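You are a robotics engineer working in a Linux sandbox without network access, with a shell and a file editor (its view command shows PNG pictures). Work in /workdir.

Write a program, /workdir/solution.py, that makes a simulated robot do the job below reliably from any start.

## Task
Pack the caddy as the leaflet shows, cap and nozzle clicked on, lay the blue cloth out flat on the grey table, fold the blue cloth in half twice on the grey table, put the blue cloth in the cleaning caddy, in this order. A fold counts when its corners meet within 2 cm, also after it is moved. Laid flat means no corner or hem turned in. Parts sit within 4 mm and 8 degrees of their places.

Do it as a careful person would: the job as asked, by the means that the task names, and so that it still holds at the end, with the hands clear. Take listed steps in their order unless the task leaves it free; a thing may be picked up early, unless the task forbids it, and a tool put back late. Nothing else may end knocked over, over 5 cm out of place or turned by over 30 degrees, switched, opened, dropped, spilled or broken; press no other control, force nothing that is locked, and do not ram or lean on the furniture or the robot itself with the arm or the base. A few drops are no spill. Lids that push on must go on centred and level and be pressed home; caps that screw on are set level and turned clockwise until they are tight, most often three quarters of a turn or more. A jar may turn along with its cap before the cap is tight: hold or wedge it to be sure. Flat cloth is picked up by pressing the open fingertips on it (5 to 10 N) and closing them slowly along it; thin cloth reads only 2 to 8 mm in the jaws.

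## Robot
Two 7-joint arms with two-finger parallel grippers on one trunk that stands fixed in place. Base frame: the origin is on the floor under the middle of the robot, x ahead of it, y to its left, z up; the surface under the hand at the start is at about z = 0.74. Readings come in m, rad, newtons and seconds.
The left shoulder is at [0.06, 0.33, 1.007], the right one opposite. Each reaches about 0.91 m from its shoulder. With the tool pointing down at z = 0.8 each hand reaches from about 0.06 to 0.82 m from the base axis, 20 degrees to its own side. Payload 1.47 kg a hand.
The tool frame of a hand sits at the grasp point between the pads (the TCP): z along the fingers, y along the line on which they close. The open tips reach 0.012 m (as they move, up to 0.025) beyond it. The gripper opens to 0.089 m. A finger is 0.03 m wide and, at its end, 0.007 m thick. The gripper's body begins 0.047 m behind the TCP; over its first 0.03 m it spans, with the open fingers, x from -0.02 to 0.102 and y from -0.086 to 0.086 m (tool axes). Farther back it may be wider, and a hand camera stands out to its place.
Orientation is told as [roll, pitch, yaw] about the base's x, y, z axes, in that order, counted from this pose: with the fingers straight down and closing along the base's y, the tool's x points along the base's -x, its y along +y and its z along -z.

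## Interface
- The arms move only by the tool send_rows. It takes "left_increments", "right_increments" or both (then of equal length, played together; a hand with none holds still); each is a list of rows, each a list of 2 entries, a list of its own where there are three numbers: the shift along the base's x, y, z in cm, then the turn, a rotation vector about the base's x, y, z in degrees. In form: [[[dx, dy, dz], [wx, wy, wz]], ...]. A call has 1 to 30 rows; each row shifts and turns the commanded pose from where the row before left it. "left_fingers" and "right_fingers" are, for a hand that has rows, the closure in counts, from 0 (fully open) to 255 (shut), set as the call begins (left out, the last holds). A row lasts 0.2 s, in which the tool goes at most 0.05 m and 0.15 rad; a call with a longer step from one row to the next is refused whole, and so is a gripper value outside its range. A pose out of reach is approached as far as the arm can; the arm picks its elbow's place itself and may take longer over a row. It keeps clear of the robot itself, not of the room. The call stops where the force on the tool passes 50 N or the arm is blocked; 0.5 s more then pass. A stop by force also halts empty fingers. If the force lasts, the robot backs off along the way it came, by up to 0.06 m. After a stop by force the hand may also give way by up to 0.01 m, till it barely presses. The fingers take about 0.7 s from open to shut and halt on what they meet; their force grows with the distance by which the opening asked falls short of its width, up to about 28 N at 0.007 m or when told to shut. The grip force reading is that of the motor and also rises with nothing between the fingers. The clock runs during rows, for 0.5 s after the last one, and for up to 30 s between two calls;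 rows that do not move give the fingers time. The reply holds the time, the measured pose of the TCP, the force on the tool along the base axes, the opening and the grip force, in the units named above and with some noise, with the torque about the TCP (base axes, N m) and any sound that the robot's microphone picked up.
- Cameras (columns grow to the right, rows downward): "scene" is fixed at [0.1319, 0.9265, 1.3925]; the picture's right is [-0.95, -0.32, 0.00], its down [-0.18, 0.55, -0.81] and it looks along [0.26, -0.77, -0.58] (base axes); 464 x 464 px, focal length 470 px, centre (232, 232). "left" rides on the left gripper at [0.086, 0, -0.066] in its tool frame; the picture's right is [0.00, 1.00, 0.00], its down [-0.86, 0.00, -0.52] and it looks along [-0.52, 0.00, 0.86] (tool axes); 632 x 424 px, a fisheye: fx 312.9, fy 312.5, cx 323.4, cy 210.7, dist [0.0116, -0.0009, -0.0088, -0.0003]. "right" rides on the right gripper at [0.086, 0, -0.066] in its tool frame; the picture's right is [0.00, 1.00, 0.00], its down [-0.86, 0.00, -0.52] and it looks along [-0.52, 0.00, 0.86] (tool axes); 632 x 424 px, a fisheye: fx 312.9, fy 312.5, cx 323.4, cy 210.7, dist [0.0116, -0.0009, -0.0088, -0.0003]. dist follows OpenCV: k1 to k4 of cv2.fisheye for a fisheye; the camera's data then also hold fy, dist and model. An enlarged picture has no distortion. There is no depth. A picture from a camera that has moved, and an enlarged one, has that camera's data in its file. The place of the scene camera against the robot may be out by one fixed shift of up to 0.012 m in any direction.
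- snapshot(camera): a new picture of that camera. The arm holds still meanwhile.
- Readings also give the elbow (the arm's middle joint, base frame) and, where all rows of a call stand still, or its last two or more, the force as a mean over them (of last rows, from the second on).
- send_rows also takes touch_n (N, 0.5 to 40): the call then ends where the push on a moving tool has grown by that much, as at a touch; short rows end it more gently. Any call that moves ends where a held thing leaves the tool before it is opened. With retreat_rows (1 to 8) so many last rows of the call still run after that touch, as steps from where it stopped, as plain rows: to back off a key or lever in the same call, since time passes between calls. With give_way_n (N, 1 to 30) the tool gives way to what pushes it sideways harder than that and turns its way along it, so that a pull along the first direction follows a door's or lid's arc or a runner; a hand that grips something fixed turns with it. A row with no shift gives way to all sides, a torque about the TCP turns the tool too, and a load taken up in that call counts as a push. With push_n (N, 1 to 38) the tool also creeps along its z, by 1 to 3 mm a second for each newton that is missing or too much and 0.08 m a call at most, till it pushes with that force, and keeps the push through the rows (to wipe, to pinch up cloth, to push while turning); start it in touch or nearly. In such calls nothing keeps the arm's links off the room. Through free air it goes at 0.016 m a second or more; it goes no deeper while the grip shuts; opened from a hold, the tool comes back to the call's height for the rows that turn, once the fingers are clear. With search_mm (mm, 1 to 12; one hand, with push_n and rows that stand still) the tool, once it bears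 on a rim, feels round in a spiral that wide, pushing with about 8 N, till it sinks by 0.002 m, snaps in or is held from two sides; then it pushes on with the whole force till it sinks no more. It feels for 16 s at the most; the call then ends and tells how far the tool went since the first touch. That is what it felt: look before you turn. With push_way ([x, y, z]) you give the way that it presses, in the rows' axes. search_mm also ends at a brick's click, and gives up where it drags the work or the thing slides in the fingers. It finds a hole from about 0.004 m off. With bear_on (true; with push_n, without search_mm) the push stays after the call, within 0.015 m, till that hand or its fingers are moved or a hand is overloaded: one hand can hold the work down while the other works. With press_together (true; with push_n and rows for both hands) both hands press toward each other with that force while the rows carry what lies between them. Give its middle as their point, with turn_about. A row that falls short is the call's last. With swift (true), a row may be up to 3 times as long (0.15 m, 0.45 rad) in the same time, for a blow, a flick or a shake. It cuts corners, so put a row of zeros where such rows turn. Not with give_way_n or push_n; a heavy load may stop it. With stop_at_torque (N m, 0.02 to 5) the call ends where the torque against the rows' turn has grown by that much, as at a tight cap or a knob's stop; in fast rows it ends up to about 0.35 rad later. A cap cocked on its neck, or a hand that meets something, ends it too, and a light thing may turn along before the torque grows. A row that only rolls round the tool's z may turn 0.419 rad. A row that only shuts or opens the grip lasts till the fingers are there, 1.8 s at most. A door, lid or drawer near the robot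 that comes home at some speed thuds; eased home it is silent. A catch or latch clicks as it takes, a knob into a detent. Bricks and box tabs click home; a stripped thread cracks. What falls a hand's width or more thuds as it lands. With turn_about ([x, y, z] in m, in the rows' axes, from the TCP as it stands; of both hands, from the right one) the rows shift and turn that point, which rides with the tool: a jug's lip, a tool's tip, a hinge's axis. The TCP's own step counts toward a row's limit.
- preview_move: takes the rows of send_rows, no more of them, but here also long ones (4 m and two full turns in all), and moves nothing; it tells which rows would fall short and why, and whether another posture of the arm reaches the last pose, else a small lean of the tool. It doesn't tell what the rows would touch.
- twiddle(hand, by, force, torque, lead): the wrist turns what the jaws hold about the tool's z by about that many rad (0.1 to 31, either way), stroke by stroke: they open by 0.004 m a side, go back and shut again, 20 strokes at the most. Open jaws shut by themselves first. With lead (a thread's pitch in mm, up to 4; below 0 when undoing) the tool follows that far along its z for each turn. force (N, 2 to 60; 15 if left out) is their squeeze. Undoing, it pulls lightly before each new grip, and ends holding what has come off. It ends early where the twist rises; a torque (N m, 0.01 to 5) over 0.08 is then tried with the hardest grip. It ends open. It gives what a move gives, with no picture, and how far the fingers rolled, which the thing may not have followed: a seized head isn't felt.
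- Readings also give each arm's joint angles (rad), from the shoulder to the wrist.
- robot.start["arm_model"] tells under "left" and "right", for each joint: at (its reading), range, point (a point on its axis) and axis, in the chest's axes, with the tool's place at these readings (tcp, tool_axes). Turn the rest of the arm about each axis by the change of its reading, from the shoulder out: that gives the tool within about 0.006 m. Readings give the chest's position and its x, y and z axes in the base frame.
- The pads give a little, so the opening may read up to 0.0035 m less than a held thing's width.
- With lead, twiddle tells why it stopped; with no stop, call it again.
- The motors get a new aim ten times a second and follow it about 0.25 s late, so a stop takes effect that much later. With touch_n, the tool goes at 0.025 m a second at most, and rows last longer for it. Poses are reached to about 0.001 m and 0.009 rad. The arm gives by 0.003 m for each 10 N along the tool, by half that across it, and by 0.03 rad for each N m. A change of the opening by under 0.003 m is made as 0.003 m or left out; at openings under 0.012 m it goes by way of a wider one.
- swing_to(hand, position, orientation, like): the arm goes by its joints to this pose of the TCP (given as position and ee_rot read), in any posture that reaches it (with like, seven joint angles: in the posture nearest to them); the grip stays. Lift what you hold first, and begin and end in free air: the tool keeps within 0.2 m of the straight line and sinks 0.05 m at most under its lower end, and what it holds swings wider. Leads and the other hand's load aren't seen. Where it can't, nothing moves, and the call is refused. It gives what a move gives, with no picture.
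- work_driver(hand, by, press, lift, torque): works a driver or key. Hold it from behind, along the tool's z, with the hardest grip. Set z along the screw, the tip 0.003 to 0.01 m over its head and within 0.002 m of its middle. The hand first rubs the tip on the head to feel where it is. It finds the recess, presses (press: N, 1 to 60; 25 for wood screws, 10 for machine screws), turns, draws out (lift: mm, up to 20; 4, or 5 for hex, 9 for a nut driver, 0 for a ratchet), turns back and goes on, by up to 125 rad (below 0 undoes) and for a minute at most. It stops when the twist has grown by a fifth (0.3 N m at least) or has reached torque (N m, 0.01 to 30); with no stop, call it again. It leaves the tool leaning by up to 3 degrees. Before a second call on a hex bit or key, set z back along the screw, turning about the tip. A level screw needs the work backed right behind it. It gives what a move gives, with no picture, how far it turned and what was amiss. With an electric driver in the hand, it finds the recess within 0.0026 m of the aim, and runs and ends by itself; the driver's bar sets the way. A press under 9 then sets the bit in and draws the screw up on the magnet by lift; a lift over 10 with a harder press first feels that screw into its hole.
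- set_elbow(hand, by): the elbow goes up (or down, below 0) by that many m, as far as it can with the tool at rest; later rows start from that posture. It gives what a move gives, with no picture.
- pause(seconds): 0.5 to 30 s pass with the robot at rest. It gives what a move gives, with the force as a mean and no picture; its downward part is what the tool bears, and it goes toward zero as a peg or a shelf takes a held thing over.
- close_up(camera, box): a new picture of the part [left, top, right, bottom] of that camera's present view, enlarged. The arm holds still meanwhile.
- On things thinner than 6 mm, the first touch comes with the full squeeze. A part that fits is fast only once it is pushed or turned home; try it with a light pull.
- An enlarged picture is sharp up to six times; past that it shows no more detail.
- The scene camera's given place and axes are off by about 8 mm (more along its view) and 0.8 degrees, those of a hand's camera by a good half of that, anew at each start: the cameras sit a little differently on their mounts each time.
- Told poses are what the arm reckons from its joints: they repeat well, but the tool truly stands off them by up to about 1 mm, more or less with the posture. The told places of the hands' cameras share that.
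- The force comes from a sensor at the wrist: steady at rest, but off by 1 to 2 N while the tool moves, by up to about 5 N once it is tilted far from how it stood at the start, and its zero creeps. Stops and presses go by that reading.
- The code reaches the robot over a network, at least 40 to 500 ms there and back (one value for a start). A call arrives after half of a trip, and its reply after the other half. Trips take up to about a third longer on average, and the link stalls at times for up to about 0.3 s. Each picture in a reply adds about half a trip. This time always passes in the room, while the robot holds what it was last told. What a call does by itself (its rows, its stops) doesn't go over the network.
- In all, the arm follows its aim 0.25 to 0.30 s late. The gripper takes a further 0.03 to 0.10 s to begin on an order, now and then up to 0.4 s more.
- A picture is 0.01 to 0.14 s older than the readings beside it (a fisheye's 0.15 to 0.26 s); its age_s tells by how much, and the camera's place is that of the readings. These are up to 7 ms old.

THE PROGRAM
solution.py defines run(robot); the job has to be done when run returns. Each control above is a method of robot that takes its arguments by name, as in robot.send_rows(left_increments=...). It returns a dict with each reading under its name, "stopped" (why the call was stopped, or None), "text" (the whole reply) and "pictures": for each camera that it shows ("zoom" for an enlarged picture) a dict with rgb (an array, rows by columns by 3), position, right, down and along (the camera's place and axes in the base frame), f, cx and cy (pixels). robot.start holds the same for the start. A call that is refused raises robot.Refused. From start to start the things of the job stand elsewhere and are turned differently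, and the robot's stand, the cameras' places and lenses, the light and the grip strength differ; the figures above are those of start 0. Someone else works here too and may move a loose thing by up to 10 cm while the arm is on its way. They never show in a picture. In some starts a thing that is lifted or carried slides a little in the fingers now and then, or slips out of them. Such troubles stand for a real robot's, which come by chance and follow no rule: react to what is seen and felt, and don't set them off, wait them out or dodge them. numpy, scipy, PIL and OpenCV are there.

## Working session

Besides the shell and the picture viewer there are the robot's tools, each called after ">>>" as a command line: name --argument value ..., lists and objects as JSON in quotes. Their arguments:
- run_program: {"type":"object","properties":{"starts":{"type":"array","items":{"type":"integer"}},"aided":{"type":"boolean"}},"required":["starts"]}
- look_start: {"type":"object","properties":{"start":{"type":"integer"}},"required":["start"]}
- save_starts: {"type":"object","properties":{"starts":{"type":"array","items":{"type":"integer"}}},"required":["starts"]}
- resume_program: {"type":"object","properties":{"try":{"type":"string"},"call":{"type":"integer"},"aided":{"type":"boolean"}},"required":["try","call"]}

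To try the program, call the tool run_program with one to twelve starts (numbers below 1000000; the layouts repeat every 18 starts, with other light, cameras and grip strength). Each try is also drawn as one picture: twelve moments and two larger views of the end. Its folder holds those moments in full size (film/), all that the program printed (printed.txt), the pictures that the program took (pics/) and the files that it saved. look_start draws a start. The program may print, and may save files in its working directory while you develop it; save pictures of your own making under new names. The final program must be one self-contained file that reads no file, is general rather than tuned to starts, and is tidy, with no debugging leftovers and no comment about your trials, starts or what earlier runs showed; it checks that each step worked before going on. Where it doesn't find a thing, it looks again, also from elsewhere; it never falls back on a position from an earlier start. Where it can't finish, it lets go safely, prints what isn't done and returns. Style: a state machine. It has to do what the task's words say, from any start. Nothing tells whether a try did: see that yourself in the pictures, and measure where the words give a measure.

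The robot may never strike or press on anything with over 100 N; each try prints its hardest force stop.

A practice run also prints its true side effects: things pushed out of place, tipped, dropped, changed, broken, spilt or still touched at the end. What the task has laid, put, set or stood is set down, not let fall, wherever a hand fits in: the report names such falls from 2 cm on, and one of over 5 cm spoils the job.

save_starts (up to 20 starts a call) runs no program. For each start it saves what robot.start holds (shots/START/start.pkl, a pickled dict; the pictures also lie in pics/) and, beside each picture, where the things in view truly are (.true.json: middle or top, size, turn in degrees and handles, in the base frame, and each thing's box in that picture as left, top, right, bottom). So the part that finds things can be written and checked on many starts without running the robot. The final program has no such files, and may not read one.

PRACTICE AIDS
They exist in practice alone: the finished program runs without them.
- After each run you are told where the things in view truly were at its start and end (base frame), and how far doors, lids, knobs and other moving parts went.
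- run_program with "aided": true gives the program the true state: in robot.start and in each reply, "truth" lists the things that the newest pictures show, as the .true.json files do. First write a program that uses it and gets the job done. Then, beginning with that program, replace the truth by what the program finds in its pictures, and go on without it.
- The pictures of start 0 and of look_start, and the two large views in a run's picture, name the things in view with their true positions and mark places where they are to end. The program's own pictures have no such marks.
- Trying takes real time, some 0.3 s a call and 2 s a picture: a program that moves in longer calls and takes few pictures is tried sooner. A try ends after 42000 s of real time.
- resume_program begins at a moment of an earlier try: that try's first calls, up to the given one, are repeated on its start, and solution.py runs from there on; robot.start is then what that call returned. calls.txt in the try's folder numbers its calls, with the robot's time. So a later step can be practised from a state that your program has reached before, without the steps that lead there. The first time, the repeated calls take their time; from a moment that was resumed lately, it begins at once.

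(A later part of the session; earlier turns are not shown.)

```bash
cd /workdir && cat exp/lib10.py exp/lib11.py exp/rlib.py exp/e11.py; cat t/ld.py t/ed.py lg.sh
```

```text
def mm(v): return np.round(1000*np.asarray(v)).astype(int)
def rep(tag):
    t=truth('blue cloth'); C=np.array(t['own_corners']); m=C.mean(0); m[2]=C[:,2].min()
    say('REP',tag,'xy',spread(C),'3d',round(1000*max(np.linalg.norm(p-q) for p in C for q in C)),mm(C-m).tolist(),'at',mm(m),'open',t['lies_open'],'top',t['top_z']); return C
def fold_m1(yc,C,xo=.50):
    b=B[0]; gap=.04; inn=.015; e=unit(at_height(C[2]-C[3],0)); n=np.cross(e,UP)
    P={'left':C[3]+.018*e+inn*n,'right':C[2]-.018*e+inn*n}; R={'left':tool_axes(azimuth_of(e)),'right':tool_axes(azimuth_of(-e))}
    go({h:[(at_height(P[h],.80),R[h])] for h in HANDS},gaps={h:gap for h in HANDS}); pinch(HANDS,plain=True); corners('pinched')
    w=np.linalg.norm(b.at('left')-b.at('right'))/2
    go({h:[(b.at(h)+[0,0,.03],None),([.52,yc+SG[h]*w,1.0],IN[h]),([xo,yc+SG[h]*w,1.125],None)] for h in HANDS},.04,{h:0 for h in HANDS}); corners('hang')
    rel(HANDS,[(0,1.118),(.01,1.085),(.06,1.045),(.20,.915),(.16,.885),(.12,.845)],-X,.03); show(b,'over'); C=corners('over')
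    e2=unit(at_height(C[1]-C[0],0)); o=np.cross(UP,e2); mid=(C[0]+C[1])/2
    A={h:mid-SG[h]*w*e2-.040*o for h in HANDS}
    go({h:[(at_height(A[h]-.012*o,.825),None),(at_height(A[h],.81),None)] for h in HANDS},.02); corners('held')
    let_go(HANDS,o); C=corners('FOLD1'); say('miss1',mm(C[3]-C[0]),mm(C[2]-C[1])); return C
def fold_two(C1,far,g,lean,steps,hh,a,gr=.03,speed=.01,pat=True):
    b=B[0]; near=other(far); mv,tg=((1,2),(0,3)) if far=='left' else ((0,3),(1,2))
    A_,B_=C1[list(mv)].mean(0),C1[list(tg)].mean(0)
    e=unit(at_height(A_-B_,0)); o=np.cross(e,UP); o=o*np.sign(o[0])
    E=A_+e*abs((C1[mv[0]]-C1[mv[1]])@e)/2-o*abs((C1[mv[0]]-C1[mv[1]])@o)/2
    inn=g/2-.005-.024*np.sin(np.radians(lean))
    P={far:E-.016*o-inn*e,near:E-.141*o-inn*e}
    R={far:leaning(tool_axes(azimuth_of(o)),e,lean),near:leaning(tool_axes(azimuth_of(-o)),e,lean)}
    in_line(o,P,R,g); plough(HANDS,e,g,steps,.002+g/2*np.sin(np.radians(lean))); corners('pinched')
    P={h:b.at(h) for h in HANDS}; lat=(P[far]-A_)@o; dep=(A_-P[far])@e; say('depth',mm(dep))
    def target(C): return {h:at_height(C[list(tg)].mean(0)+(dep+a)*e+lat*o+P[h]-P[far],.766) for h in HANDS}
    z0=b.at(far)[2]; A=target(C1); arc=lambda h,s,z:(at_height(P[h]+s*(A[h]-P[h]),z),None)
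    H=.175-dep-.015
    go({h:[arc(h,.02,z0+.02),arc(h,.2,z0+.75*H),arc(h,.5,z0+H),arc(h,.8,z0+.62*H)] for h in HANDS},.025,{h:0 for h in HANDS}); show(b,'over')
    A=target(corners('over')); zl=.7655+hh
    go({h:[(at_height(A[h]+.012*e,zl+.015),None),(at_height(A[h],zl),None)] for h in HANDS},.02); show(b,'down'); say('joints',b.joints('left'),b.joints('right')); rep('held')
    b.still(HANDS,2,{h:gr for h in HANDS}); rep('opened')
    go({h:[(b.at(h)-(dep+gr/2+.012)*e,None)] for h in HANDS},speed); rep('wiped')
    go({h:[(b.at(h)+[0,0,.04],None)] for h in HANDS},gaps={h:0 for h in HANDS}); C=rep('FOLD2')
    if pat:
        top=C[list(mv)].mean(0); Q=top+.014*e-.016*o; Q={h:Q+P[h]-P[far] for h in HANDS}
        go({h:[(at_height(Q[h],.81),None)] for h in HANDS}); press(HANDS,.006,12); rep('pressed')
        go({h:[(b.at(h)+[0,0,.04],None)] for h in HANDS}); C=rep('PATTED')
    go({near:[(b.at(near)+[-.02,0,.08],None)],far:[(b.at(far)+[.02,0,.08],None)]},gaps={h:.085 for h in HANDS})
    go({'left':[([b.at('left')[0],.33,1.0],None)],'right':[([b.at('right')[0],-.15,.92],None)]})
    return -e,o
def carry2(robot,end,o,kind,g,lean=6,steps=4):
    """end: outward at the end edge, o: outward at the open side"""
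    b=B[0]; h='right'; C=corners('before carry'); tray,holes=tray_of(robot); side=np.cross(UP,holes); m=C.mean(0); arm=b.arms[h]
    c=np.array(truth('blue cloth')['centre']); inn=g/2-.005-.024*np.sin(np.radians(lean))
    if kind=='diag':
        out=unit(end+o); P=m+out*(((C-m)@out).max()-inn); ways=[unit(-holes+s*side) for s in(1,-1)]; ahead=.127; tip=P+inn*out
    elif kind=='side':
        out=o; P=m+out*(((C-m)@out).max()-inn)-.02*end; ways=[side,-side,-holes]; ahead=.09; tip=P+inn*out
    elif kind=='loop':
        out=-end; P=m-.085*o+out*(.172-inn); ways=[side,-side,-holes]; ahead=.09; tip=P+inn*out
    lat=(tip-c)@np.cross(UP,out) if kind!='diag' else 0.; best=None
    for s1 in(1,-1):
        for d in ways:
            R0=leaning(tool_axes(azimuth_of(s1*np.cross(UP,out))),out,lean); R1=tool_axes(azimuth_of(s1*np.cross(UP,d)))
            score=min(arm.ease(at_height(P,.77),R0),arm.ease(at_height(tray-.15*d,1.0),R1),arm.ease(at_height(tray+.12*d,.8),R1))
            if score>0: score=min(score,.3)-.05*abs(arm.posture(at_height(P,.9),R0)[6]-arm.posture(at_height(tray,.9),R1)[6])+1
            if best is None or score>best[0]: best=(score,R0,R1,d)
    score,R0,R1,d=best; say('entry',d,score,'lat',lat)
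    go({h:b.crossing(h,at_height(P,.86),R0)},gaps={h:g}); go({h:[(at_height(P,.81),None)]})
    plough([h],out,g,steps,.003+g/2*np.sin(np.radians(lean))); rep('pinched')
    L={'diag':.25,'side':.23,'loop':.185}[kind]-g; T=tray+lat*np.cross(UP,d)
    go({h:[(b.at(h)+[0,0,.03],None),(at_height(b.at(h)-.4*L*out,.77+.6*L),None),(at_height(b.at(h)-.6*L*out,.83+L),None)]},.03,{h:0}); show(b,'up',[h]); rep('up')
    zoom(b,'scene',b.at(h)-[0,0,.08],70)
    back=ahead+.02
    go({h:b.crossing(h,at_height(T-back*d,.83+L),R1)},.035)
    tf=ahead-g+.005
    go({h:[(at_height(T+t*d,z),None) for t,z in[(-back,.785+L),(-back+.03,.76+L),(-back+.08,.73+L),(tf-.03,.84),(tf,.825)]]},.025); show(b,'in',[h]); rep('in')
    let_go([h],d,.05,.06); go({h:[(b.at(h)+[0,0,.10],None)]})
    go({h:[(at_height(tray,.96),None)]},gaps={h:.088}); zoom(b,h,tray,190)
    C=rep('END'); say('centre',mm(np.array(truth('blue cloth')['centre'])-tray))
    Q=C.mean(0)-.014*unit(at_height(C.mean(0)-tray,0))
    go({h:[(at_height(Q,.82),None)]},gaps={h:0}); press([h],.011,12); go({h:[(b.at(h)+[0,0,.06],None)]}); rep('ENDPAT')
def plough2(hem,out,cam,g=.048,lean=4,steps=3,push=5,off=.005,final=0.):
    b=B[0]; hs=list(hem); R={h:leaning(tool_axes(azimuth_of(cam[h])),out,lean) for h in hs}
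    P={h:tcp_for(at_height(hem[h]+off*out,.7403),R[h],g,out) for h in hs}
    go({h:[(at_height(b.at(h),.88),None)]+b.crossing(h,[P[h][0],b.at(h)[1]+(SG[h]*.03 if len(hs)>1 else 0),.90],R[h]) for h in hs},gaps={h:g for h in hs})
    go({h:[(P[h]+.09*UP,R[h]),(P[h]+.012*UP,None),(P[h]+.003*UP,None)] for h in hs})
    go({h:[(P[h]-.001*UP,None)]*3 for h in hs},push_n=push); show(b,'pressed',hs)
    for k in range(1,steps):
        go({h:[(b.at(h)-out*g/steps/2,None)] for h in hs},gaps={h:g*(1-k/steps) for h in hs},push_n=push); show(b,'step',hs)
    go({h:[(b.at(h)-out*(g/steps-.006)/2+.001*UP,None)]*2 for h in hs},gaps={h:final for h in hs}); show(b,'shut',hs)
def fold_m1(yc,C,xo=.49):
    b=B[0]; gap=.04; inn=.015; e=unit(at_height(C[2]-C[3],0)); n=np.cross(e,UP)
    m,f=best_line(C); nn=np.cross(UP,f); e0=unit(at_height(C[1]-C[0],0)); o0=np.cross(e0,UP)
    aim={h:[(C[i]-2*((C[i]-m)@nn)*nn-C[j])@v for v in(o0,e0)] for h,i,j in(('left',3,0),('right',2,1))}; say('aim',mm(list(aim.values())).tolist())
    P={'left':C[3]+.018*e+inn*n,'right':C[2]-.018*e+inn*n}; R={'left':tool_axes(azimuth_of(e)),'right':tool_axes(azimuth_of(-e))}
    go({h:[(at_height(P[h],.80),R[h])] for h in HANDS},gaps={h:gap for h in HANDS}); pinch(HANDS,plain=True); corners('pinched')
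    w=np.linalg.norm(b.at('left')-b.at('right'))/2
    go({h:[(b.at(h)+[0,0,.03],None),([.52,yc+SG[h]*w,1.0],IN[h]),([xo,yc+SG[h]*w,1.125],None)] for h in HANDS},.04,{h:0 for h in HANDS})
    rel(HANDS,[(0,1.118),(.01,1.085),(.06,1.045),(.20,.915),(.16,.885),(.12,.845)],-X,.03); show(b,'over'); C=corners('over')
    e2=unit(at_height(C[1]-C[0],0)); o=np.cross(UP,e2)
    T={h:C[j]+aim[h][0]*o+aim[h][1]*e2 for h,j in(('left',0),('right',1))}; e3=unit(at_height(T['right']-T['left'],0)); o=np.cross(UP,e3); mid=(T['left']+T['right'])/2
    A={h:mid-SG[h]*w*e3-.041*o for h in HANDS}; R={'left':tool_axes(azimuth_of(e3)),'right':tool_axes(azimuth_of(-e3))}
    go({h:[(at_height(A[h]-.012*o,.825),R[h]),(at_height(A[h],.81),None)] for h in HANDS},.02); corners('held')
    let_go(HANDS,o); C=corners('FOLD1'); say('miss1',mm(C[3]-C[0]),mm(C[2]-C[1])); return C
def take_end(C1,g=.048):
    b=B[0]; A_,B_=(C1[0]+C1[3])/2,(C1[1]+C1[2])/2; e=unit(at_height(A_-B_,0)); o=np.cross(e,UP)
    E=A_+e*abs((C1[0]-C1[3])@e)/2-o*abs((C1[0]-C1[3])@o)/2
    plough2({'left':E-.014*o,'right':E-.141*o},e,{'left':o,'right':-o},g); corners('pinched')
    return e,o,(b.at('left')-A_)@o,(A_-tip_of('left',-e))@e
def arc_pass(T,R,e,pts,g=.04):
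    go({h:[(tcp_for(T[h]-t*e+z*UP,R[h],g,e),None) for t,z in pts] for h in T},.012)
ARC=[(.005,.006),(.011,.011),(.019,.013)]
def fold_s1(C1,kind,z0,extra):
    b=B[0]; e,o,lat,dep=take_end(C1); say('depth',mm(dep),'lat',mm(lat))
    P={h:b.at(h) for h in HANDS}; R={h:b.pose(h)[1] for h in HANDS}
    def target(C): return {h:at_height((C[1]+C[2])/2+(dep+extra)*e+lat*o+P[h]-P['left'],.766) for h in HANDS}
    A=target(C1); H=.175-dep-.015; arc=lambda h,s,z:(at_height(P[h]+s*(A[h]-P[h]),.767+z),None)
    go({h:[arc(h,.02,.02),arc(h,.2,.75*H),arc(h,.5,H),arc(h,.8,.62*H)] for h in HANDS},.025,{h:0 for h in HANDS})
    b.call('set_elbow',hand='left',by=.15); show(b,'over'); say('joints',b.joints('left'),b.reading['left_elbow'])
    A=target(corners('over')); T={h:at_height(A[h]+.003*e,.748+z0) for h in HANDS}
    go({h:[(tcp_for(T[h]+.012*e+.015*UP,R[h],.005,e),None),(tcp_for(T[h],R[h],.005,e),None)] for h in HANDS},.02); show(b,'down'); rep('held')
    if kind in 'AB':
        for g in(.018,.030,.040): go({h:[(tcp_for(T[h],R[h],g,e),None)] for h in HANDS},gaps={h:g for h in HANDS})
        rep('opened')
        arc_pass(T,R,e,ARC+([(.029,.010),(.040,.003-z0),(.054,.003-z0),(.058,.03)] if kind=='A' else [(.045,.012),(.05,.03)]))
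    else: go({h:[(b.at(h)-.065*e,None),(b.at(h)-.07*e+.03*UP,None)] for h in HANDS},.02,{h:.03 for h in HANDS})
    C=rep('PASS1'); tip_pic('left',150,-60)
    if kind!='A':
        T={h:at_height((C[1]+C[2])/2+.05*e+lat*o+P[h]-P['left'],.752) for h in HANDS}
        go({h:[(tcp_for(T[h]+.03*UP,R[h],.04,e),None)] for h in HANDS},gaps={h:.04 for h in HANDS})
        arc_pass(T,R,e,[(0,0),(.015,0),(.022,.005),(.030,.008),(.040,.004),(.050,-.001),(.064,-.001),(.068,.03)]); rep('PASS2'); tip_pic('left',150,-60)
    return -e,o
def fold_s2(C1,drag,zd,crease):
    b=B[0]
    if crease:
        A_,B_=(C1[0]+C1[3])/2,(C1[1]+C1[2])/2; e=unit(at_height(A_-B_,0)); o=np.cross(e,UP)
        for s in(.13,.055):
            Q={'left':A_-.165*o-(.175-s)*e,'right':B_-.165*o+(.175-s)*e}
            go({h:[(at_height(b.at(h),.81),None),(at_height(Q[h],.81),OUT[h] if 0 else None),(at_height(Q[h],.770),None)] for h in HANDS},gaps={h:0 for h in HANDS}) if s>.1 else None
        go({h:[(at_height(b.at(h),.82),None)] for h in HANDS}); C1=corners('creased')
    e,o,lat,dep=take_end(C1); say('depth',mm(dep),'lat',mm(lat))
    P={h:b.at(h) for h in HANDS}; R={'left':tool_axes(azimuth_of(o)),'right':tool_axes(azimuth_of(-o))}
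    go({h:[(P[h]+.03*UP,None),(at_height(P[h]-.08*e,.98),R[h]),(at_height(P[h]-.06*e,1.08),None),(at_height(P[h]+.01*e,1.115),None)] for h in HANDS},.035,{h:0 for h in HANDS}); corners('hang')
    lag={1.03:.085,1.0:.125}[zd]
    rel(HANDS,[(.01,1.08),(.05,1.045),(lag,zd),(lag+drag,zd)],-e,.025); corners('dragged')
    b.call('set_elbow',hand='left',by=.15)
    rel(HANDS,[(.20-lag,.915),(.16-lag,.885),(.12-lag,.85)],-e,.03); show(b,'over'); C=corners('over'); tip_pic('left',205,-90)
    A={h:(C[1]+C[2])/2-(dep+.004)*e+lat*o+P[h]-P['left'] for h in HANDS}
    go({h:[(at_height(A[h]-.012*e,.83),None),(at_height(A[h],.815),None)] for h in HANDS},.02); rep('held')
    let_go(HANDS,e); rep('PASS1'); tip_pic('left',205,-90)
    return e,o
def leave():
    b=B[0]
    go({'right':[(b.at('right')+[-.02,0,.08],None)],'left':[(b.at('left')+[.02,0,.08],None)]},gaps={h:.085 for h in HANDS})
    go({'left':[([b.at('left')[0],.33,1.0],None)],'right':[([b.at('right')[0],min(-.1,b.at('right')[1]),.92],None)]})
def carry3(robot,diag,cg,depth,final):
    b=B[0]; h='right'; C=corners('before carry')
    tray,holes=tray_of(robot); side=np.cross(UP,holes); m=C.mean(0)
    P=m-diag*depth; best=None; arm=b.arms[h]
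    for s1 in(1,-1):
        for s2 in(1,-1):
            d=unit(-holes+s2*side); a0=azimuth_of(s1*diag); a1=a0+azimuth_of(d)-azimuth_of(diag)
            R0,R1=tool_axes(a0),tool_axes(a1)
            score=min(arm.ease(at_height(P,.77),R0),arm.ease(at_height(P,.9),R0),arm.ease(at_height(tray-.15*d,1.0),R1),arm.ease(at_height(tray+.14*d,.8),R1))
            if score>0: score=min(score,.3)-.05*abs(arm.posture(at_height(P,.9),R0)[6]-arm.posture(at_height(tray,.9),R1)[6])+1
            if best is None or score>best[0]: best=(score,R0,R1,d,a0)
    score,R0,R1,d,a0=best; say('entry',d,score)
    go({h:b.crossing(h,at_height(P,.85),R0)},gaps={h:cg}); z=.7403+tip_len(cg)
    go({h:[(at_height(P,z+.012),None),(at_height(P,z+.003),None)]}); go({h:[(at_height(P,z-.001),None)]*3},push_n=5); show(b,'pressed',[h])
    b.still([h],2,{h:final},push_n=5); show(b,'shut',[h]); rep('pinched')
    go({h:[(b.at(h)+[0,0,.03],None),(at_height(b.at(h)-.08*diag,.91),None),(at_height(b.at(h)-.12*diag,1.04),None)]},.03); show(b,'up',[h]); rep('up')
    go({h:b.crossing(h,at_height(tray-.16*d,1.04),R1)},.035); tf=.127-depth+.005
    go({h:[(at_height(tray+t*d,z),None) for t,z in[(-.16,1.0),(-.13,.975),(-.07,.94),(tf-.03,.825),(tf,.80)]]},.025); show(b,'in',[h]); rep('in')
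    let_go([h],d,.01,.06); go({h:[(b.at(h)+[0,0,.05],None)]}); C=rep('END'); tip_pic(h,205,-90)
    Q=C.mean(0)-.016*d
    go({h:[(at_height(Q,.82),None),(at_height(Q,.777),None),(at_height(Q,.777),None),(at_height(Q,.87),None)]},.02,{h:0}); rep('ENDPAT'); tip_pic(h,205,-90)
def resume(robot):
    b=B[0]=Body(robot); _LAST[0]=robot.start; return b
def tip_pic(h,half=90,dy=0):
    B[0].call('close_up',camera=h,box=[323-half,300-half+dy,323+half,300+half+dy])
def two(tag,idx):
    C=np.array(truth('blue cloth')['own_corners']); say(tag,'t=%.1f'%B[0].reading['time_s'],*[mm(C[i]-[0,0,.74]) for i in idx],'top',mm(truth('blue cloth')['top_z']-.74),*['%s %s g%d Fz%.1f'%(h[0],mm(B[0].at(h)-[0,0,.74]),1000*B[0].gap(h),B[0].force(h)[2]) for h in WATCH]); return C
WATCH=['left']
def tip_len(g): return .0255-.0544+np.sqrt(.055**2-(g/2-.008)**2)
def tcp_for(tip,R,g,side):
    """TCP that puts the pad's lower edge of the finger on that side (unit vector) at tip"""
    y=R[:,1]*np.sign(R[:,1]@side); return tip-R[:,2]*tip_len(g)-y*g/2
def tip_of(h,side):
    p,R=B[0].pose(h); g=B[0].gap(h); y=R[:,1]*np.sign(R[:,1]@side); return p+R[:,2]*tip_len(g)+y*g/2
def soft_pinch(hem,out,cam,g=.046,lean=5,stack=.004,final=.006,pic=None,off=.006):
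    """hem: {hand: point on outermost hem}"""
    b=B[0]; hs=list(hem); R={h:leaning(tool_axes(azimuth_of(cam[h])),out,lean) for h in hs}
    P={h:tcp_for(at_height(hem[h]+off*out,.7406),R[h],g,out) for h in hs}
    go({h:b.crossing(h,P[h]+.06*UP,R[h]) for h in hs},gaps={h:g for h in hs})
    go({h:[(P[h]+.008*UP,None)] for h in hs})
    for h in hs: go({h:[(P[h]-.006*UP,None)]},.005,touch_n=1.5)
    z={h:tip_of(h,out)[2] for h in hs}; anchor={h:tip_of(h,-out) for h in hs}; say('touch z',mm(np.array(list(z.values()))*10-7.4))
    if pic: pic('touch')
    for gk,up in((g-.012,0),(g-.024,0),(g-.033,.002),(final,.003)):
        T={h:tcp_for(anchor[h],R[h],gk,-out) for h in hs}
        for h in hs: T[h][2]=tcp_for(at_height(anchor[h],z[h]+up),R[h],gk,out)[2]
        go({h:[(T[h],None)] for h in hs},gaps={h:gk for h in hs})
        if pic: pic('g%d'%(1000*gk))
    return anchor
VAR={9:('A',.002,0,(.07,.014,0)),27:('B',.002,0,(.08,.02,0)),45:('C',.003,0,(.085,.024,.008)),
     16:('A',.005,0,(.08,.02,.008)),34:('B',.005,0,(.085,.024,0)),52:('C',.006,0,(.07,.014,.008)),
     10:('S',.05,1.03,0,(.07,.014,0)),28:('S',.09,1.03,0,(.08,.02,0)),46:('S',.07,1.0,0,(.085,.024,.008)),
     7:('S',.09,1.0,0,(.08,.02,.008)),25:('S',.07,1.03,1,(.085,.024,0)),43:('S',.07,1.0,1,(.07,.014,.008))}
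def experiment(robot):
    v=VAR[START]; say('layout',START%18,v)
    b,yc,C=lay_flat(robot); C=fold_m1(yc,C)
    end,o=fold_s2(C,*v[1:4]) if v[0]=='S' else fold_s1(C,*v[:3])
    leave(); C=rep('FOLD2')
    if spread(C)<45: carry3(robot,unit(end+o),*v[-1])
import sys,glob,json,pickle,os,time
for _f in sorted(glob.glob('/workdir/src/[a-f]_*.py')):
    if 'old' not in _f: exec(compile(open(_f).read(),_f,'exec'))
np.set_printoptions(precision=4,suppress=True,linewidth=200)
def shots(run):
    calls=[]; last=None
    for c in pickle.load(open(f'/workdir/runs/{run}/calls.pkl','rb')):
        if 'left_position' in c[3]: last=c[3]
        if c[1] in('snapshot','close_up'): calls.append((c[0],c[1],c[2],{**(last or {}),**c[3]}))
    files=[f for f in sorted(glob.glob(f'/workdir/runs/{run}/pics/*.png'),key=lambda f:int(os.path.basename(f).split('_')[0])) if not os.path.basename(f).startswith('000_')]
    out=[]
    for c,f in zip(calls,files):
        d=json.load(open(f[:-4]+'.json')); d['rgb']=cv2.imread(f)[:,:,::-1].copy(); h=c[2]['camera']; r=c[3]
        pose=None if h=='scene' else (np.array(r[h+'_position']),Rotation.from_euler('xyz',r[h+'_ee_rot']).as_matrix()@TOOL_DOWN)
        out.append(dict(pic=d,hand=h,pose=pose,file=f,reading=r,n=c[0],args=c[2]))
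    return out
def sample(img,px):
    px=np.asarray(px,np.float32); sh=px.shape[:-1]; p=px.reshape(-1,sh[-1],2)
    return cv2.remap(img,p[...,0],p[...,1],cv2.INTER_LINEAR,borderMode=cv2.BORDER_REPLICATE).reshape(sh+img.shape[2:])
CAM=np.array([.0864,0,-.066])
def corrected(s,m):
    v=View(s['pic']); R=s['pose'][1]; v.origin=v.origin+R@m[:3]; v.axes=v.axes@turn(R@m[3:6]).T
    if len(m)>6: v.focal=v.focal*(1+m[6])
    return v

def calibrated(run,cache={}):
    S=shots(run); out={}
    for h in HANDS:
        own=[s for s in S if s['hand']==h]; grey=table_grey(View(own[0]['pic']))
        m0=rough_mount(View(own[0]['pic'],own[0]['pose'],grey=grey)); m,met=fine_mount([s['pic'] for s in own[3:5]],own[3]['pose'],m0,grey); out[h]=(m0,m,met,grey)
        for s in own: s['view']=View(s['pic'],s['pose'],m,grey)
    return S,out
NAMES=['screen spray','air blower','spray cap','blower nozzle','keyboard brush']
def partviews(S):
    out={n:[] for n in NAMES}; k=-1
    for s in S[10:]:
        if s['hand']=='right': k+=1
        else: out[NAMES[k]].append(s)
    return out
def load20(st):
    f=f'/workdir/t/c{st}.pkl'; S=shots(f'020_start{st}')
    if not os.path.exists(f): pickle.dump(calibrated(f'020_start{st}')[1],open(f,'wb'))
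    o=pickle.load(open(f,'rb'))
    for s in S: s['view']=View(s['pic'],s['pose'],o[s['hand']][1],o[s['hand']][3])
    return S,pickle.load(open(f'/workdir/runs/020_start{st}/T.pkl','rb'))
PN=dict(zip(NAMES,(SPRAY,BLOWER,CAP,NOZZLE,BRUSH)))
def overlay(v,p,size=500,margin=25):
    im=np.uint8(np.clip(v.rgb*140,0,255))[:,:,::-1].copy(); P,N=p.outline(v); off,fall=edge_offsets(v,p.part.edge_image(v,p.cover(v)),P,N,.0015)
    px=v.pixels(P); a=v.pixels(p.rings()).reshape(-1,2); lo,hi=a.min(0)-margin,a.max(0)+margin; w=(hi-lo).max(); lo=(lo+hi)/2-w/2; k=size/w
    im=cv2.warpAffine(im,np.float32([[k,0,-lo[0]*k],[0,k,-lo[1]*k]]),(size,size))
    for q,o,f in zip(px,off,fall): cv2.circle(im,tuple(np.int32((q-lo)*k+.5)),1,(255,255,255) if abs(o)<.0003 and f>.05 else (255,0,255) if f>.05 else (255,128,0),-1)
    return im
def tile(ims,cols,f='/workdir/v/a.png'):
    ims=ims+[0*ims[0]]*(-len(ims)%cols); cv2.imwrite(f,np.vstack([np.hstack(ims[i:i+cols]) for i in range(0,len(ims),cols)]))
def views(run):
    """call number -> (View, truth dict)"""
    V=pickle.load(open(f'/workdir/runs/{run}/views.pkl','rb')); S={s['n']:s for s in shots(run)}; out={}
    for n,h,tool,gap,m,g,T in V:
        v=View(S[n]['pic'],tool,m,g,gap); v.file=S[n]['file']; v.hand=h; out[n]=(v,{t['name']:t for t in (T or []) if 'centre' in t})
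    return out
def plain(v,size=400):
    im=np.uint8(np.clip(v.rgb*140,0,255))[:,:,::-1].copy(); k=size/max(im.shape[:2]); im=cv2.resize(im,None,fx=k,fy=k,interpolation=cv2.INTER_AREA)
    return cv2.copyMakeBorder(im,0,size-im.shape[0],0,size-im.shape[1],cv2.BORDER_CONSTANT)
def label(im,t): cv2.putText(im,str(t),(3,14),0,.5,(0,0,0),3); cv2.putText(im,str(t),(3,14),0,.5,(255,255,255),1); return im
def sub(f,a,b,n=1):
    s=open(f).read(); assert s.count(a)>=1,(f,a); open(f,'w').write(s.replace(a,b) if n==0 else s.replace(a,b,n))
def func(f,name,new):
    """replace a def (method or function) by new text"""
    import re
    s=open(f).read(); m=re.search(r'^( *)def %s\('%name,s,re.M); assert m,(f,name); ind=len(m.group(1)); lines=s[m.start():].split('\n'); k=1
    while k<len(lines) and (not lines[k].strip() or len(lines[k])-len(lines[k].lstrip())>ind): k+=1
    while not lines[k-1].strip(): k-=1
    open(f,'w').write(s[:m.start()]+new.strip('\n')+'\n'+'\n'.join(lines[k:]))
A,B,C,D,E,F,G,H=['/workdir/src/'+n+'.py' for n in('a_base','b_sight','c_parts','d_room','e_plan','f_cloth','g_pack','h_fold')]
#!/bin/bash
# lg.sh run from_regex [count]
grep -v "parts \|slab\|calib\|the force on the tool changed" runs/$1/log.txt | sed -n "/$2/,\$p" | head -${3:-40} | sed -E 's/ real=[0-9]+//; s/ +/ /g; s/(0\.[0-9]{3})[0-9]/\1/g' | cut -c1-${4:-190}
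```

```bash
cd /workdir && for s in 9 27 45 16 34 52; do echo "== $s"; grep -E "^layout|miss1|^aim|^depth|REP|entry" runs/019_start$s/log.txt | cut -c1-170; done; ls runs | sed 's/_.*//' | uniq | tr '\n' ' '
```

```text
== 9
layout 9 ('A', 0.002, 0, (0.07, 0.014, 0))
aim [[-8, 1], [8, 15]]
miss1 [-1 -2  2] [ 14 -11   0]
depth 17 lat -8
REP held xy 354 3d 354 [[2, 175, 0], [-8, -168, 0], [6, -179, 0], [1, 173, 2]] at [492 -23 741] open 0.51 top 0.757
REP opened xy 354 3d 354 [[2, 175, 0], [-8, -168, 0], [6, -179, 0], [1, 173, 2]] at [492 -23 741] open 0.51 top 0.757
REP PASS1 xy 354 3d 354 [[2, 175, 0], [-8, -168, 0], [6, -179, 0], [1, 173, 2]] at [492 -23 741] open 0.51 top 0.757
REP FOLD2 xy 354 3d 354 [[2, 175, 0], [-8, -168, 0], [6, -179, 0], [1, 173, 2]] at [492 -23 741] open 0.51 top 0.757
== 27
layout 9 ('B', 0.002, 0, (0.08, 0.02, 0))
aim [[-8, 3], [9, 13]]
miss1 [-1 -3  2] [ 12 -13   0]
depth 41 lat -14
REP held xy 76 3d 88 [[0, 34, 36], [-6, -28, 0], [6, -41, 0], [-1, 35, 43]] at [ 482 -160  741] open 0.26 top 0.798
REP opened xy 19 3d 23 [[3, 7, 12], [-8, 1, 0], [5, -12, 0], [1, 4, 11]] at [ 484 -189  741] open 0.26 top 0.767
REP PASS1 xy 19 3d 23 [[3, 7, 12], [-8, 1, 0], [5, -12, 0], [1, 4, 11]] at [ 484 -189  741] open 0.26 top 0.767
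REP PASS2 xy 19 3d 23 [[3, 7, 12], [-8, 1, 0], [5, -12, 0], [1, 4, 11]] at [ 484 -189  741] open 0.26 top 0.767
REP FOLD2 xy 19 3d 23 [[3, 7, 12], [-8, 1, 0], [5, -12, 0], [1, 4, 11]] at [ 484 -189  741] open 0.26 top 0.767
entry [ 0.4856 -0.8742  0.    ] 1.2854277999748902
REP pinched xy 16 3d 34 [[-2, 3, 34], [-4, 3, 0], [8, -8, 7], [-2, 3, 21]] at [ 483 -184  741] open 0.22 top 0.782
REP up xy 16 3d 34 [[-2, 3, 34], [-4, 2, 0], [8, -8, 7], [-2, 3, 21]] at [ 395 -101 1011] open 0.13 top 1.049
REP in xy 16 3d 34 [[-1, 3, 34], [-3, 4, 0], [5, -10, 7], [-2, 3, 21]] at [ 583 -543  773] open 0.21 top 0.812
REP END xy 22 3d 22 [[-1, 0, 18], [4, 11, 0], [-1, -10, 1], [-2, 1, 12]] at [ 609 -533  746] open 0.24 top 0.779
REP ENDPAT xy 23 3d 23 [[-1, 0, 16], [4, 11, 0], [-1, -11, 1], [-3, 0, 11]] at [ 609 -533  746] open 0.24 top 0.779
== 45
layout 9 ('C', 0.003, 0, (0.085, 0.024, 0.008))
aim [[-7, 3], [8, 12]]
miss1 [-1 -4  3] [  8 -13   0]
depth 15 lat -8
REP held xy 355 3d 355 [[4, 175, 0], [-7, -167, 0], [1, -180, 0], [3, 171, 3]] at [491 -25 741] open 0.51 top 0.753
REP PASS1 xy 355 3d 355 [[4, 175, 0], [-7, -167, 0], [1, -180, 0], [3, 171, 3]] at [491 -25 741] open 0.51 top 0.753
REP PASS2 xy 355 3d 355 [[4, 175, 0], [-7, -167, 0], [1, -180, 0], [3, 171, 3]] at [491 -25 741] open 0.51 top 0.753
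REP FOLD2 xy 355 3d 355 [[4, 175, 0], [-7, -167, 0], [1, -180, 0], [3, 171, 3]] at [491 -25 741] open 0.51 top 0.753
== 16
layout 16 ('A', 0.005, 0, (0.08, 0.02, 0.008))
aim [[-9, 5], [9, 12]]
miss1 [-2 -5  2] [ 11 -10  -1]
depth 42 lat -14
REP held xy 53 3d 55 [[1, 24, 11], [-5, -19, 1], [6, -28, 0], [-2, 24, 17]] at [ 497 -171  741] open 0.27 top 0.772
REP opened xy 16 3d 23 [[0, 6, 18], [-6, 0, 0], [6, -9, 1], [-1, 4, 18]] at [ 498 -190  741] open 0.27 top 0.765
REP PASS1 xy 15 3d 16 [[-2, 0, 13], [-5, 4, 0], [7, -5, 1], [0, 2, 10]] at [ 499 -194  741] open 0.26 top 0.76
REP FOLD2 xy 15 3d 16 [[-2, 0, 13], [-5, 4, 0], [7, -5, 1], [0, 2, 10]] at [ 499 -194  741] open 0.26 top 0.76
entry [-0.1146 -0.9934  0.    ] 1.2889279703453078
REP pinched xy 14 3d 24 [[-5, -1, 23], [-1, 4, 0], [8, -5, 14], [0, 2, 20]] at [ 497 -189  741] open 0.22 top 0.784
REP up xy 15 3d 28 [[-6, -1, 27], [-2, 6, 0], [7, -6, 18], [-1, 1, 24]] at [ 410 -103 1009] open 0.1 top 1.049
REP in xy 17 3d 31 [[0, 4, 31], [3, 7, 0], [-1, -10, 20], [-1, 0, 25]] at [ 457 -600  769] open 0.19 top 0.813
REP END xy 17 3d 29 [[-4, -1, 25], [11, 5, 0], [-3, -6, 1], [-5, 1, 11]] at [ 450 -606  746] open 0.21 top 0.794
REP ENDPAT xy 19 3d 19 [[-2, 1, 4], [11, 4, 0], [-5, -6, 3], [-5, 2, 4]] at [ 448 -606  746] open 0.21 top 0.787
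== 34
layout 16 ('B', 0.005, 0, (0.085, 0.024, 0))
aim [[-8, 8], [9, 9]]
miss1 [-3 -6  2] [10 -9 -1]
depth 16 lat -9
REP held xy 354 3d 354 [[-1, 176, 0], [-2, -169, 1], [8, -178, 0], [-4, 170, 2]] at [487 -20 741] open 0.5 top 0.754
REP opened xy 354 3d 354 [[-1, 176, 0], [-2, -169, 1], [8, -178, 0], [-4, 170, 2]] at [487 -20 741] open 0.5 top 0.754
REP PASS1 xy 354 3d 354 [[-1, 176, 0], [-2, -169, 1], [8, -178, 0], [-4, 170, 2]] at [487 -20 741] open 0.5 top 0.754
REP PASS2 xy 354 3d 354 [[-1, 176, 0], [-2, -169, 1], [8, -178, 0], [-4, 170, 2]] at [487 -20 741] open 0.5 top 0.754
REP FOLD2 xy 354 3d 354 [[-1, 176, 0], [-2, -169, 1], [8, -178, 0], [-4, 170, 2]] at [487 -20 741] open 0.5 top 0.754
== 52
layout 16 ('C', 0.006, 0, (0.07, 0.014, 0.008))
aim [[-6, 12], [7, 1]]
miss1 [ -6 -10   2] [ 8 -5 -1]
depth 37 lat -17
REP held xy 64 3d 92 [[3, 28, 34], [-1, -27, 1], [6, -32, 0], [-8, 30, 67]] at [ 485 -155  741] open 0.26 top 0.808
REP PASS1 xy 10 3d 15 [[2, 2, 14], [-4, 4, 0], [5, -2, 1], [-4, -4, 10]] at [ 488 -186  741] open 0.26 top 0.763
REP PASS2 xy 10 3d 15 [[2, 2, 14], [-4, 4, 0], [5, -2, 1], [-4, -4, 10]] at [ 488 -186  741] open 0.26 top 0.763
REP FOLD2 xy 10 3d 15 [[2, 2, 14], [-4, 4, 0], [5, -2, 1], [-4, -4, 10]] at [ 488 -186  741] open 0.26 top 0.763
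entry [-0.1191 -0.9929  0.    ] 1.2884738449275335
REP pinched xy 10 3d 27 [[0, 1, 27], [-4, 3, 0], [5, -2, 5], [-2, -2, 16]] at [ 490 -184  741] open 0.22 top 0.774
REP up xy 11 3d 29 [[1, 1, 28], [-4, 3, 0], [5, -3, 6], [-1, -3, 17]] at [ 401 -102 1012] open 0.12 top 1.045
REP in xy 8 3d 30 [[2, 0, 30], [1, 5, 0], [1, -3, 1], [-3, 0, 17]] at [ 454 -604  775] open 0.21 top 0.807
REP END xy 13 3d 31 [[4, -4, 29], [5, 8, 0], [-4, -2, 5], [-5, 0, 17]] at [ 466 -608  746] open 0.23 top 0.788
REP ENDPAT xy 15 3d 15 [[5, -2, 3], [6, 7, 0], [-6, -2, 0], [-4, -2, 2]] at [ 468 -611  746] open 0.24 top 0.779
002 003 005 006 007 008 009 010 011 012 013 014 015 016 017 018 019 020 021 022 023 
```

```bash
cd /workdir && cat t/free.py; cat t/q8.py; ls shots | head -30; ls shots/0 2>/dev/null
```

```text
exec(open('/workdir/t/ld.py').read())
SH=np.array([[.06,.33,1],[.06,-.33,1]])
def truths(s):
    T={}
    for f in glob.glob(f'/workdir/shots/{s}/pics/*.true.json'):
        d=json.load(open(f)); d=d if isinstance(d,list) else d.get('things',d)
        for t in d:
            if isinstance(t,dict) and 'centre' in t: T[t['name']]=t
    return T
def room_of(st):
    room=Room(SH); L,room.cloth,P=pickle.load(open(f'/workdir/t/room{st}.pkl','rb')); room.slabs={s:Laid(s,*l) for s,l in zip((CADDY,BOARD),L)}
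    for q in PARTS: room.parts[q]=seat_of(q,room); room.packed.add(q)
    return room
if __name__=='__main__':
  ims=[]
  for st in range(18):
    room=room_of(st); T=truths(st); im=np.zeros(GRID.shape[:2],np.float32)
    if st==0: print([(n,t['centre'],t['size'],t['yaw']) for n,t in T.items() if 'size' in t and n not in PN])
    for s,l in room.slabs.items(): paint(im,l.place(s.outline),1)
    for n,t in T.items():
        if 'size' in t and n not in PN and n not in('cleaning caddy','parts board') and t['centre'][2]>.74 and t['centre'][0]>.55 and max(t['size'][:2])<.7:
            paint(im,Laid(None,np.array(t['centre']),np.radians(t['yaw'])).place(Slab.corners(-t['size'][0]/2,-t['size'][1]/2,t['size'][0]/2,t['size'][1]/2)),1)
    im[GRID[...,0]<.2]=1; im[GRID[...,0]>.8]=1; D_=CELL*cv2.distanceTransform(np.uint8(im==0),cv2.DIST_L2,5)
    sq=box_points((-.175,.175),(-.175,.175),(0,0),.025); sq=sq[np.abs(sq).max(1)>.17]; out=[]
    cs=np.array([(x,y,0) for x in np.arange(.38,.58,.005) for y in np.arange(-.2,.25,.005)])
    for yaw in range(-40,50,10):
        cl=look_up(D_,cs[:,None]+sq@turn(np.radians(yaw)*UP).T).min(1); k=(np.minimum(cl,.04)-.02*np.linalg.norm(cs-[.45,0,0],axis=1)).argmax(); out.append((min(cl[k],.04)-.0001*abs(yaw),cl[k],yaw,cs[k]))
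    b=max(out,key=lambda o:o[0]); z=out[4]; print(st,'yaw0 cl %.0f at %s | best yaw %d cl %.0f at %s'%(1000*z[1],z[3][:2].round(2),b[2],1000*b[1],b[3][:2].round(2)))
    v=np.uint8(np.dstack([200-im*120]*3)); 
    for q in PARTS: cv2.circle(v,tuple(np.int32(to_cells(room.parts[q].centre))),8,(0,0,255),-1)
    v[room.cloth]=(255,170,120)
    cv2.polylines(v,[np.int32(to_cells(Laid(None,b[3],np.radians(b[2])).place(Slab.corners(-.175,-.175,.175,.175))))],True,(255,0,0),2)
    v=np.ascontiguousarray(v[140:620,100:380].transpose(1,0,2)[::-1,::-1]); ims.append(label(cv2.resize(v,None,fx=.75,fy=.75,interpolation=cv2.INTER_AREA),st))
  tile(ims,4)
exec(open('/workdir/t/ld.py').read())
def ortho(v,z=.76,x0=.15,x1=.75,y0=-.33,y1=.33,c=.0015):
    g=np.dstack([*np.meshgrid(np.arange(x1,x0,-c),np.arange(y1,y0,-c),indexing='ij')]); g=np.dstack([g,np.full(g.shape[:2],z)])
    return np.uint8(np.clip(np.nan_to_num(v.sample(v.rgb,g))*130,0,255))[:,:,::-1].copy(),lambda p:(int((y1-p[1])/c),int((x1-p[0])/c))
ims=[]
for run in ('023_start1','023_start4','023_start8','023_start13','023_start14','023_start10'):
    V=views(run); ns=sorted(V); best=min((n for n in ns if V[n][0].rgb.shape[0]!=V[n][0].rgb.shape[1] and V[n][0].origin[2]>1.1),key=lambda n:np.linalg.norm(V[n][0].origin[:2]-[.43,0]))
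    v,T=V[best]; im,f=ortho(v); t=T['blue cloth']; print(run,v.origin,t)
    for i,c in enumerate(t['own_corners']): q=v.on_level(v.pixels(c),.76); cv2.circle(im,f(q),3,(0,0,255),1); cv2.putText(im,str(i),f(q),0,.5,(0,0,255))
    ims.append(label(im,run))
tile(ims,3)
0
1
10
11
12
13
14
15
16
17
18
19
2
20
3
36
37
38
4
5
6
7
8
9
pics
start.pkl
```

```bash
cd /workdir && for s in 9 34 52; do echo "== $s"; sed -n '/miss1/,/REP PASS1/p' runs/019_start$s/log.txt | sed -E 's/ real=[0-9]+//; s/ +/ /g; s/(0\.[0-9]{3})[0-9]/\1/g' | grep -v "^ over\|joints" | cut -c1-200; done
```

```text
== 9
miss1 [-1 -2 2] [ 14 -11 0]
 #20 send_rows TEXT right hand out of reach, approached as far as the arm can: row 7 (row 7: the arm would meet the other arm; short by 0.012 m and 0.0 rad)
 #21 send_rows STOP stopped in row 4 (right hand): the arm was blocked (hand on the other arm); the commanded pose is now the meas
 #21 send_rows TEXT the left wrist leant on something, up to 50 N | hardest press of base, trunk or arm so far: 51 N
#21 t=52.5 pressed | l [0.485, 0.155, 0.801] F[0.6, -0.1, 1.0] gap 0.047 gf 0 | r [0.360, 0.101, 0.803] F[0.5, -0.6, -0.1] gap 0.047 gf 0
 #22 send_rows TEXT the left wrist leant on something, up to 6 N | hardest press of base, trunk or arm so far: 51 N
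#22 t=53.3 step | l [0.485, 0.148, 0.801] F[-0.2, 0.0, 0.0] gap 0.032 gf 0 | r [0.360, 0.093, 0.803] F[-0.1, 0.3, -0.3] gap 0.032 gf 0
 #23 send_rows TEXT hardest press of base, trunk or arm so far: 51 N
#23 t=54.1 step | l [0.485, 0.140, 0.801] F[-0.2, -0.3, -0.2] gap 0.015 gf 0 | r [0.360, 0.084, 0.803] F[0.0, 0.0, -0.2] gap 0.015 gf 0
 #24 send_rows TEXT hardest press of base, trunk or arm so far: 51 N
#24 t=55.1 shut | l [0.485, 0.136, 0.802] F[-0.2, 0.0, -0.2] gap 0.000 gf 23 | r [0.360, 0.080, 0.804] F[-0.1, -0.1, -0.2] gap 0.000 gf 22
 pinched [[0.494, 0.152, 0.741], [0.484, -0.191, 0.741], [0.498, -0.202, 0.741], [0.493, 0.15, 0.743]] open 0.51 top 0.757
depth 17 lat -8
 #25 send_rows TEXT hardest press of base, trunk or arm so far: 51 N
 #26 set_elbow TEXT left hand out of reach, approached as far as the arm can: row 1 | hardest press of base, trunk or arm so far: 51 N
#26 t=59.8 over | l [0.483, -0.117, 0.855] F[-0.4, -0.1, -0.3] gap 0.000 gf 22 | r [0.358, -0.172, 0.855] F[0.1, 0.3, -0.3] gap 0.000 gf 22
 #27 send_rows TEXT hardest press of base, trunk or arm so far: 51 N
#27 t=61.6 down | l [0.484, -0.177, 0.776] F[0.1, -0.2, -0.3] gap 0.000 gf 23 | r [0.359, -0.233, 0.775] F[0.1, -0.1, 0.0] gap 0.000 gf 22
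REP held xy 354 3d 354 [[2, 175, 0], [-8, -168, 0], [6, -179, 0], [1, 173, 2]] at [492 -23 741] open 0.51 top 0.757
 #28 send_rows TEXT hardest press of base, trunk or arm so far: 51 N
 #29 send_rows TEXT hardest press of base, trunk or arm so far: 51 N
 #30 send_rows TEXT hardest press of base, trunk or arm so far: 51 N
REP opened xy 354 3d 354 [[2, 175, 0], [-8, -168, 0], [6, -179, 0], [1, 173, 2]] at [492 -23 741] open 0.51 top 0.757
 #31 send_rows TEXT hardest press of base, trunk or arm so far: 51 N
REP PASS1 xy 354 3d 354 [[2, 175, 0], [-8, -168, 0], [6, -179, 0], [1, 173, 2]] at [492 -23 741] open 0.51 top 0.757
== 34
miss1 [-3 -6 2] [10 -9 -1]
 #20 send_rows TEXT right hand out of reach, approached as far as the arm can: row 7 (row 7: the arm would meet the other arm; short by 0.011 m and 0.0 rad)
 #21 send_rows STOP stopped in row 3 (right hand): the arm was blocked (hand on the other arm); the commanded pose is now the meas
 #21 send_rows TEXT the left wrist leant on something, up to 49 N | hardest press of base, trunk or arm so far: 50 N
#21 t=55.3 pressed | l [0.474, 0.157, 0.806] F[0.3, 0.3, -0.3] gap 0.046 gf 0 | r [0.349, 0.099, 0.808] F[-0.4, 0.5, 0.1] gap 0.047 gf 0
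 #22 send_rows TEXT hardest press of base, trunk or arm so far: 50 N
#22 t=56.8 step | l [0.475, 0.150, 0.806] F[0.0, 0.2, 0.3] gap 0.031 gf 0 | r [0.350, 0.091, 0.808] F[-0.3, 0.4, -0.1] gap 0.032 gf 0
 #23 send_rows TEXT hardest press of base, trunk or arm so far: 50 N
#23 t=58.3 step | l [0.475, 0.143, 0.806] F[0.1, 0.3, 0.0] gap 0.016 gf 0 | r [0.350, 0.083, 0.808] F[-0.3, -0.1, 0.1] gap 0.015 gf 0
 #24 send_rows TEXT hardest press of base, trunk or arm so far: 50 N
#24 t=60.2 shut | l [0.475, 0.138, 0.807] F[0.1, 0.3, 0.0] gap 0.000 gf 23 | r [0.351, 0.079, 0.809] F[-0.4, 0.0, 0.2] gap 0.000 gf 23
 pinched [[0.486, 0.156, 0.741], [0.485, -0.189, 0.742], [0.495, -0.198, 0.741], [0.483, 0.15, 0.743]] open 0.5 top 0.754
depth 16 lat -9
 #25 send_rows TEXT hardest press of base, trunk or arm so far: 50 N
 #26 set_elbow TEXT left hand out of reach, approached as far as the arm can: row 1 | hardest press of base, trunk or arm so far: 50 N
#26 t=65.2 over | l [0.479, -0.114, 0.855] F[0.1, 0.4, 0.0] gap 0.000 gf 22 | r [0.354, -0.172, 0.856] F[-0.4, 0.0, -0.1] gap 0.000 gf 23
 #27 send_rows TEXT hardest press of base, trunk or arm so far: 50 N
#27 t=67.0 down | l [0.482, -0.175, 0.779] F[0.1, 0.0, 0.0] gap 0.000 gf 22 | r [0.356, -0.234, 0.778] F[-0.4, 0.2, -0.1] gap 0.000 gf 23
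REP held xy 354 3d 354 [[-1, 176, 0], [-2, -169, 1], [8, -178, 0], [-4, 170, 2]] at [487 -20 741] open 0.5 top 0.754
 #28 send_rows TEXT hardest press of base, trunk or arm so far: 50 N
 #29 send_rows TEXT hardest press of base, trunk or arm so far: 50 N
 #30 send_rows TEXT hardest press of base, trunk or arm so far: 50 N
REP opened xy 354 3d 354 [[-1, 176, 0], [-2, -169, 1], [8, -178, 0], [-4, 170, 2]] at [487 -20 741] open 0.5 top 0.754
 #31 send_rows TEXT hardest press of base, trunk or arm so far: 50 N
REP PASS1 xy 354 3d 354 [[-1, 176, 0], [-2, -169, 1], [8, -178, 0], [-4, 170, 2]] at [487 -20 741] open 0.5 top 0.754
== 52
miss1 [ -6 -10 2] [ 8 -5 -1]
#21 t=55.2 pressed | l [0.463, 0.143, 0.765] F[-1.4, 0.5, 7.1] gap 0.048 gf 2 | r [0.336, 0.142, 0.765] F[-0.4, 0.8, 5.8] gap 0.047 gf 1
#22 t=56.1 step | l [0.463, 0.136, 0.766] F[-1.8, 4.2, 8.9] gap 0.032 gf 2 | r [0.336, 0.136, 0.766] F[-0.1, 3.8, 5.9] gap 0.031 gf 1
#23 t=57.6 step | l [0.463, 0.126, 0.767] F[-0.2, -0.8, 4.7] gap 0.012 gf 0 | r [0.336, 0.126, 0.766] F[-0.9, 0.6, 7.5] gap 0.013 gf 0
#24 t=58.8 shut | l [0.463, 0.123, 0.767] F[-0.2, 0.5, 3.0] gap 0.004 gf 3 | r [0.337, 0.121, 0.767] F[0.4, 1.8, 6.1] gap 0.006 gf 15
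 pinched [[0.482, 0.123, 0.741], [0.484, -0.182, 0.742], [0.491, -0.187, 0.741], [0.472, 0.125, 0.775]] open 0.46 top 0.775
depth 37 lat -17
 #26 set_elbow TEXT left hand out of reach, approached as far as the arm can: row 1
#26 t=63.3 over | l [0.468, -0.095, 0.842] F[-0.1, -0.1, -0.2] gap 0.004 gf 3 | r [0.341, -0.099, 0.839] F[0.0, 0.1, 0.2] gap 0.006 gf 14
 #27 send_rows TEXT left hand out of reach, approached as far as the arm can: row 4 (row 4: joint 1 at its end (1 is at the shoulder); short by 0.009 m and 0.0 rad)
#27 t=64.8 down | l [0.468, -0.127, 0.800] F[-0.2, 0.1, -0.4] gap 0.004 gf 3 | r [0.343, -0.136, 0.795] F[0.1, 0.1, 0.0] gap 0.006 gf 15
REP held xy 64 3d 92 [[3, 28, 34], [-1, -27, 1], [6, -32, 0], [-8, 30, 67]] at [ 485 -155 741] open 0.26 top 0.808
 #28 send_rows TEXT left hand out of reach, approached as far as the arm can: row 1 (row 1: joint 1 at its end (1 is at the shoulder); short by 0.016 m and 0.0 rad)
REP PASS1 xy 10 3d 15 [[2, 2, 14], [-4, 4, 0], [5, -2, 1], [-4, -4, 10]] at [ 488 -186 741] open 0.26 top 0.763
```

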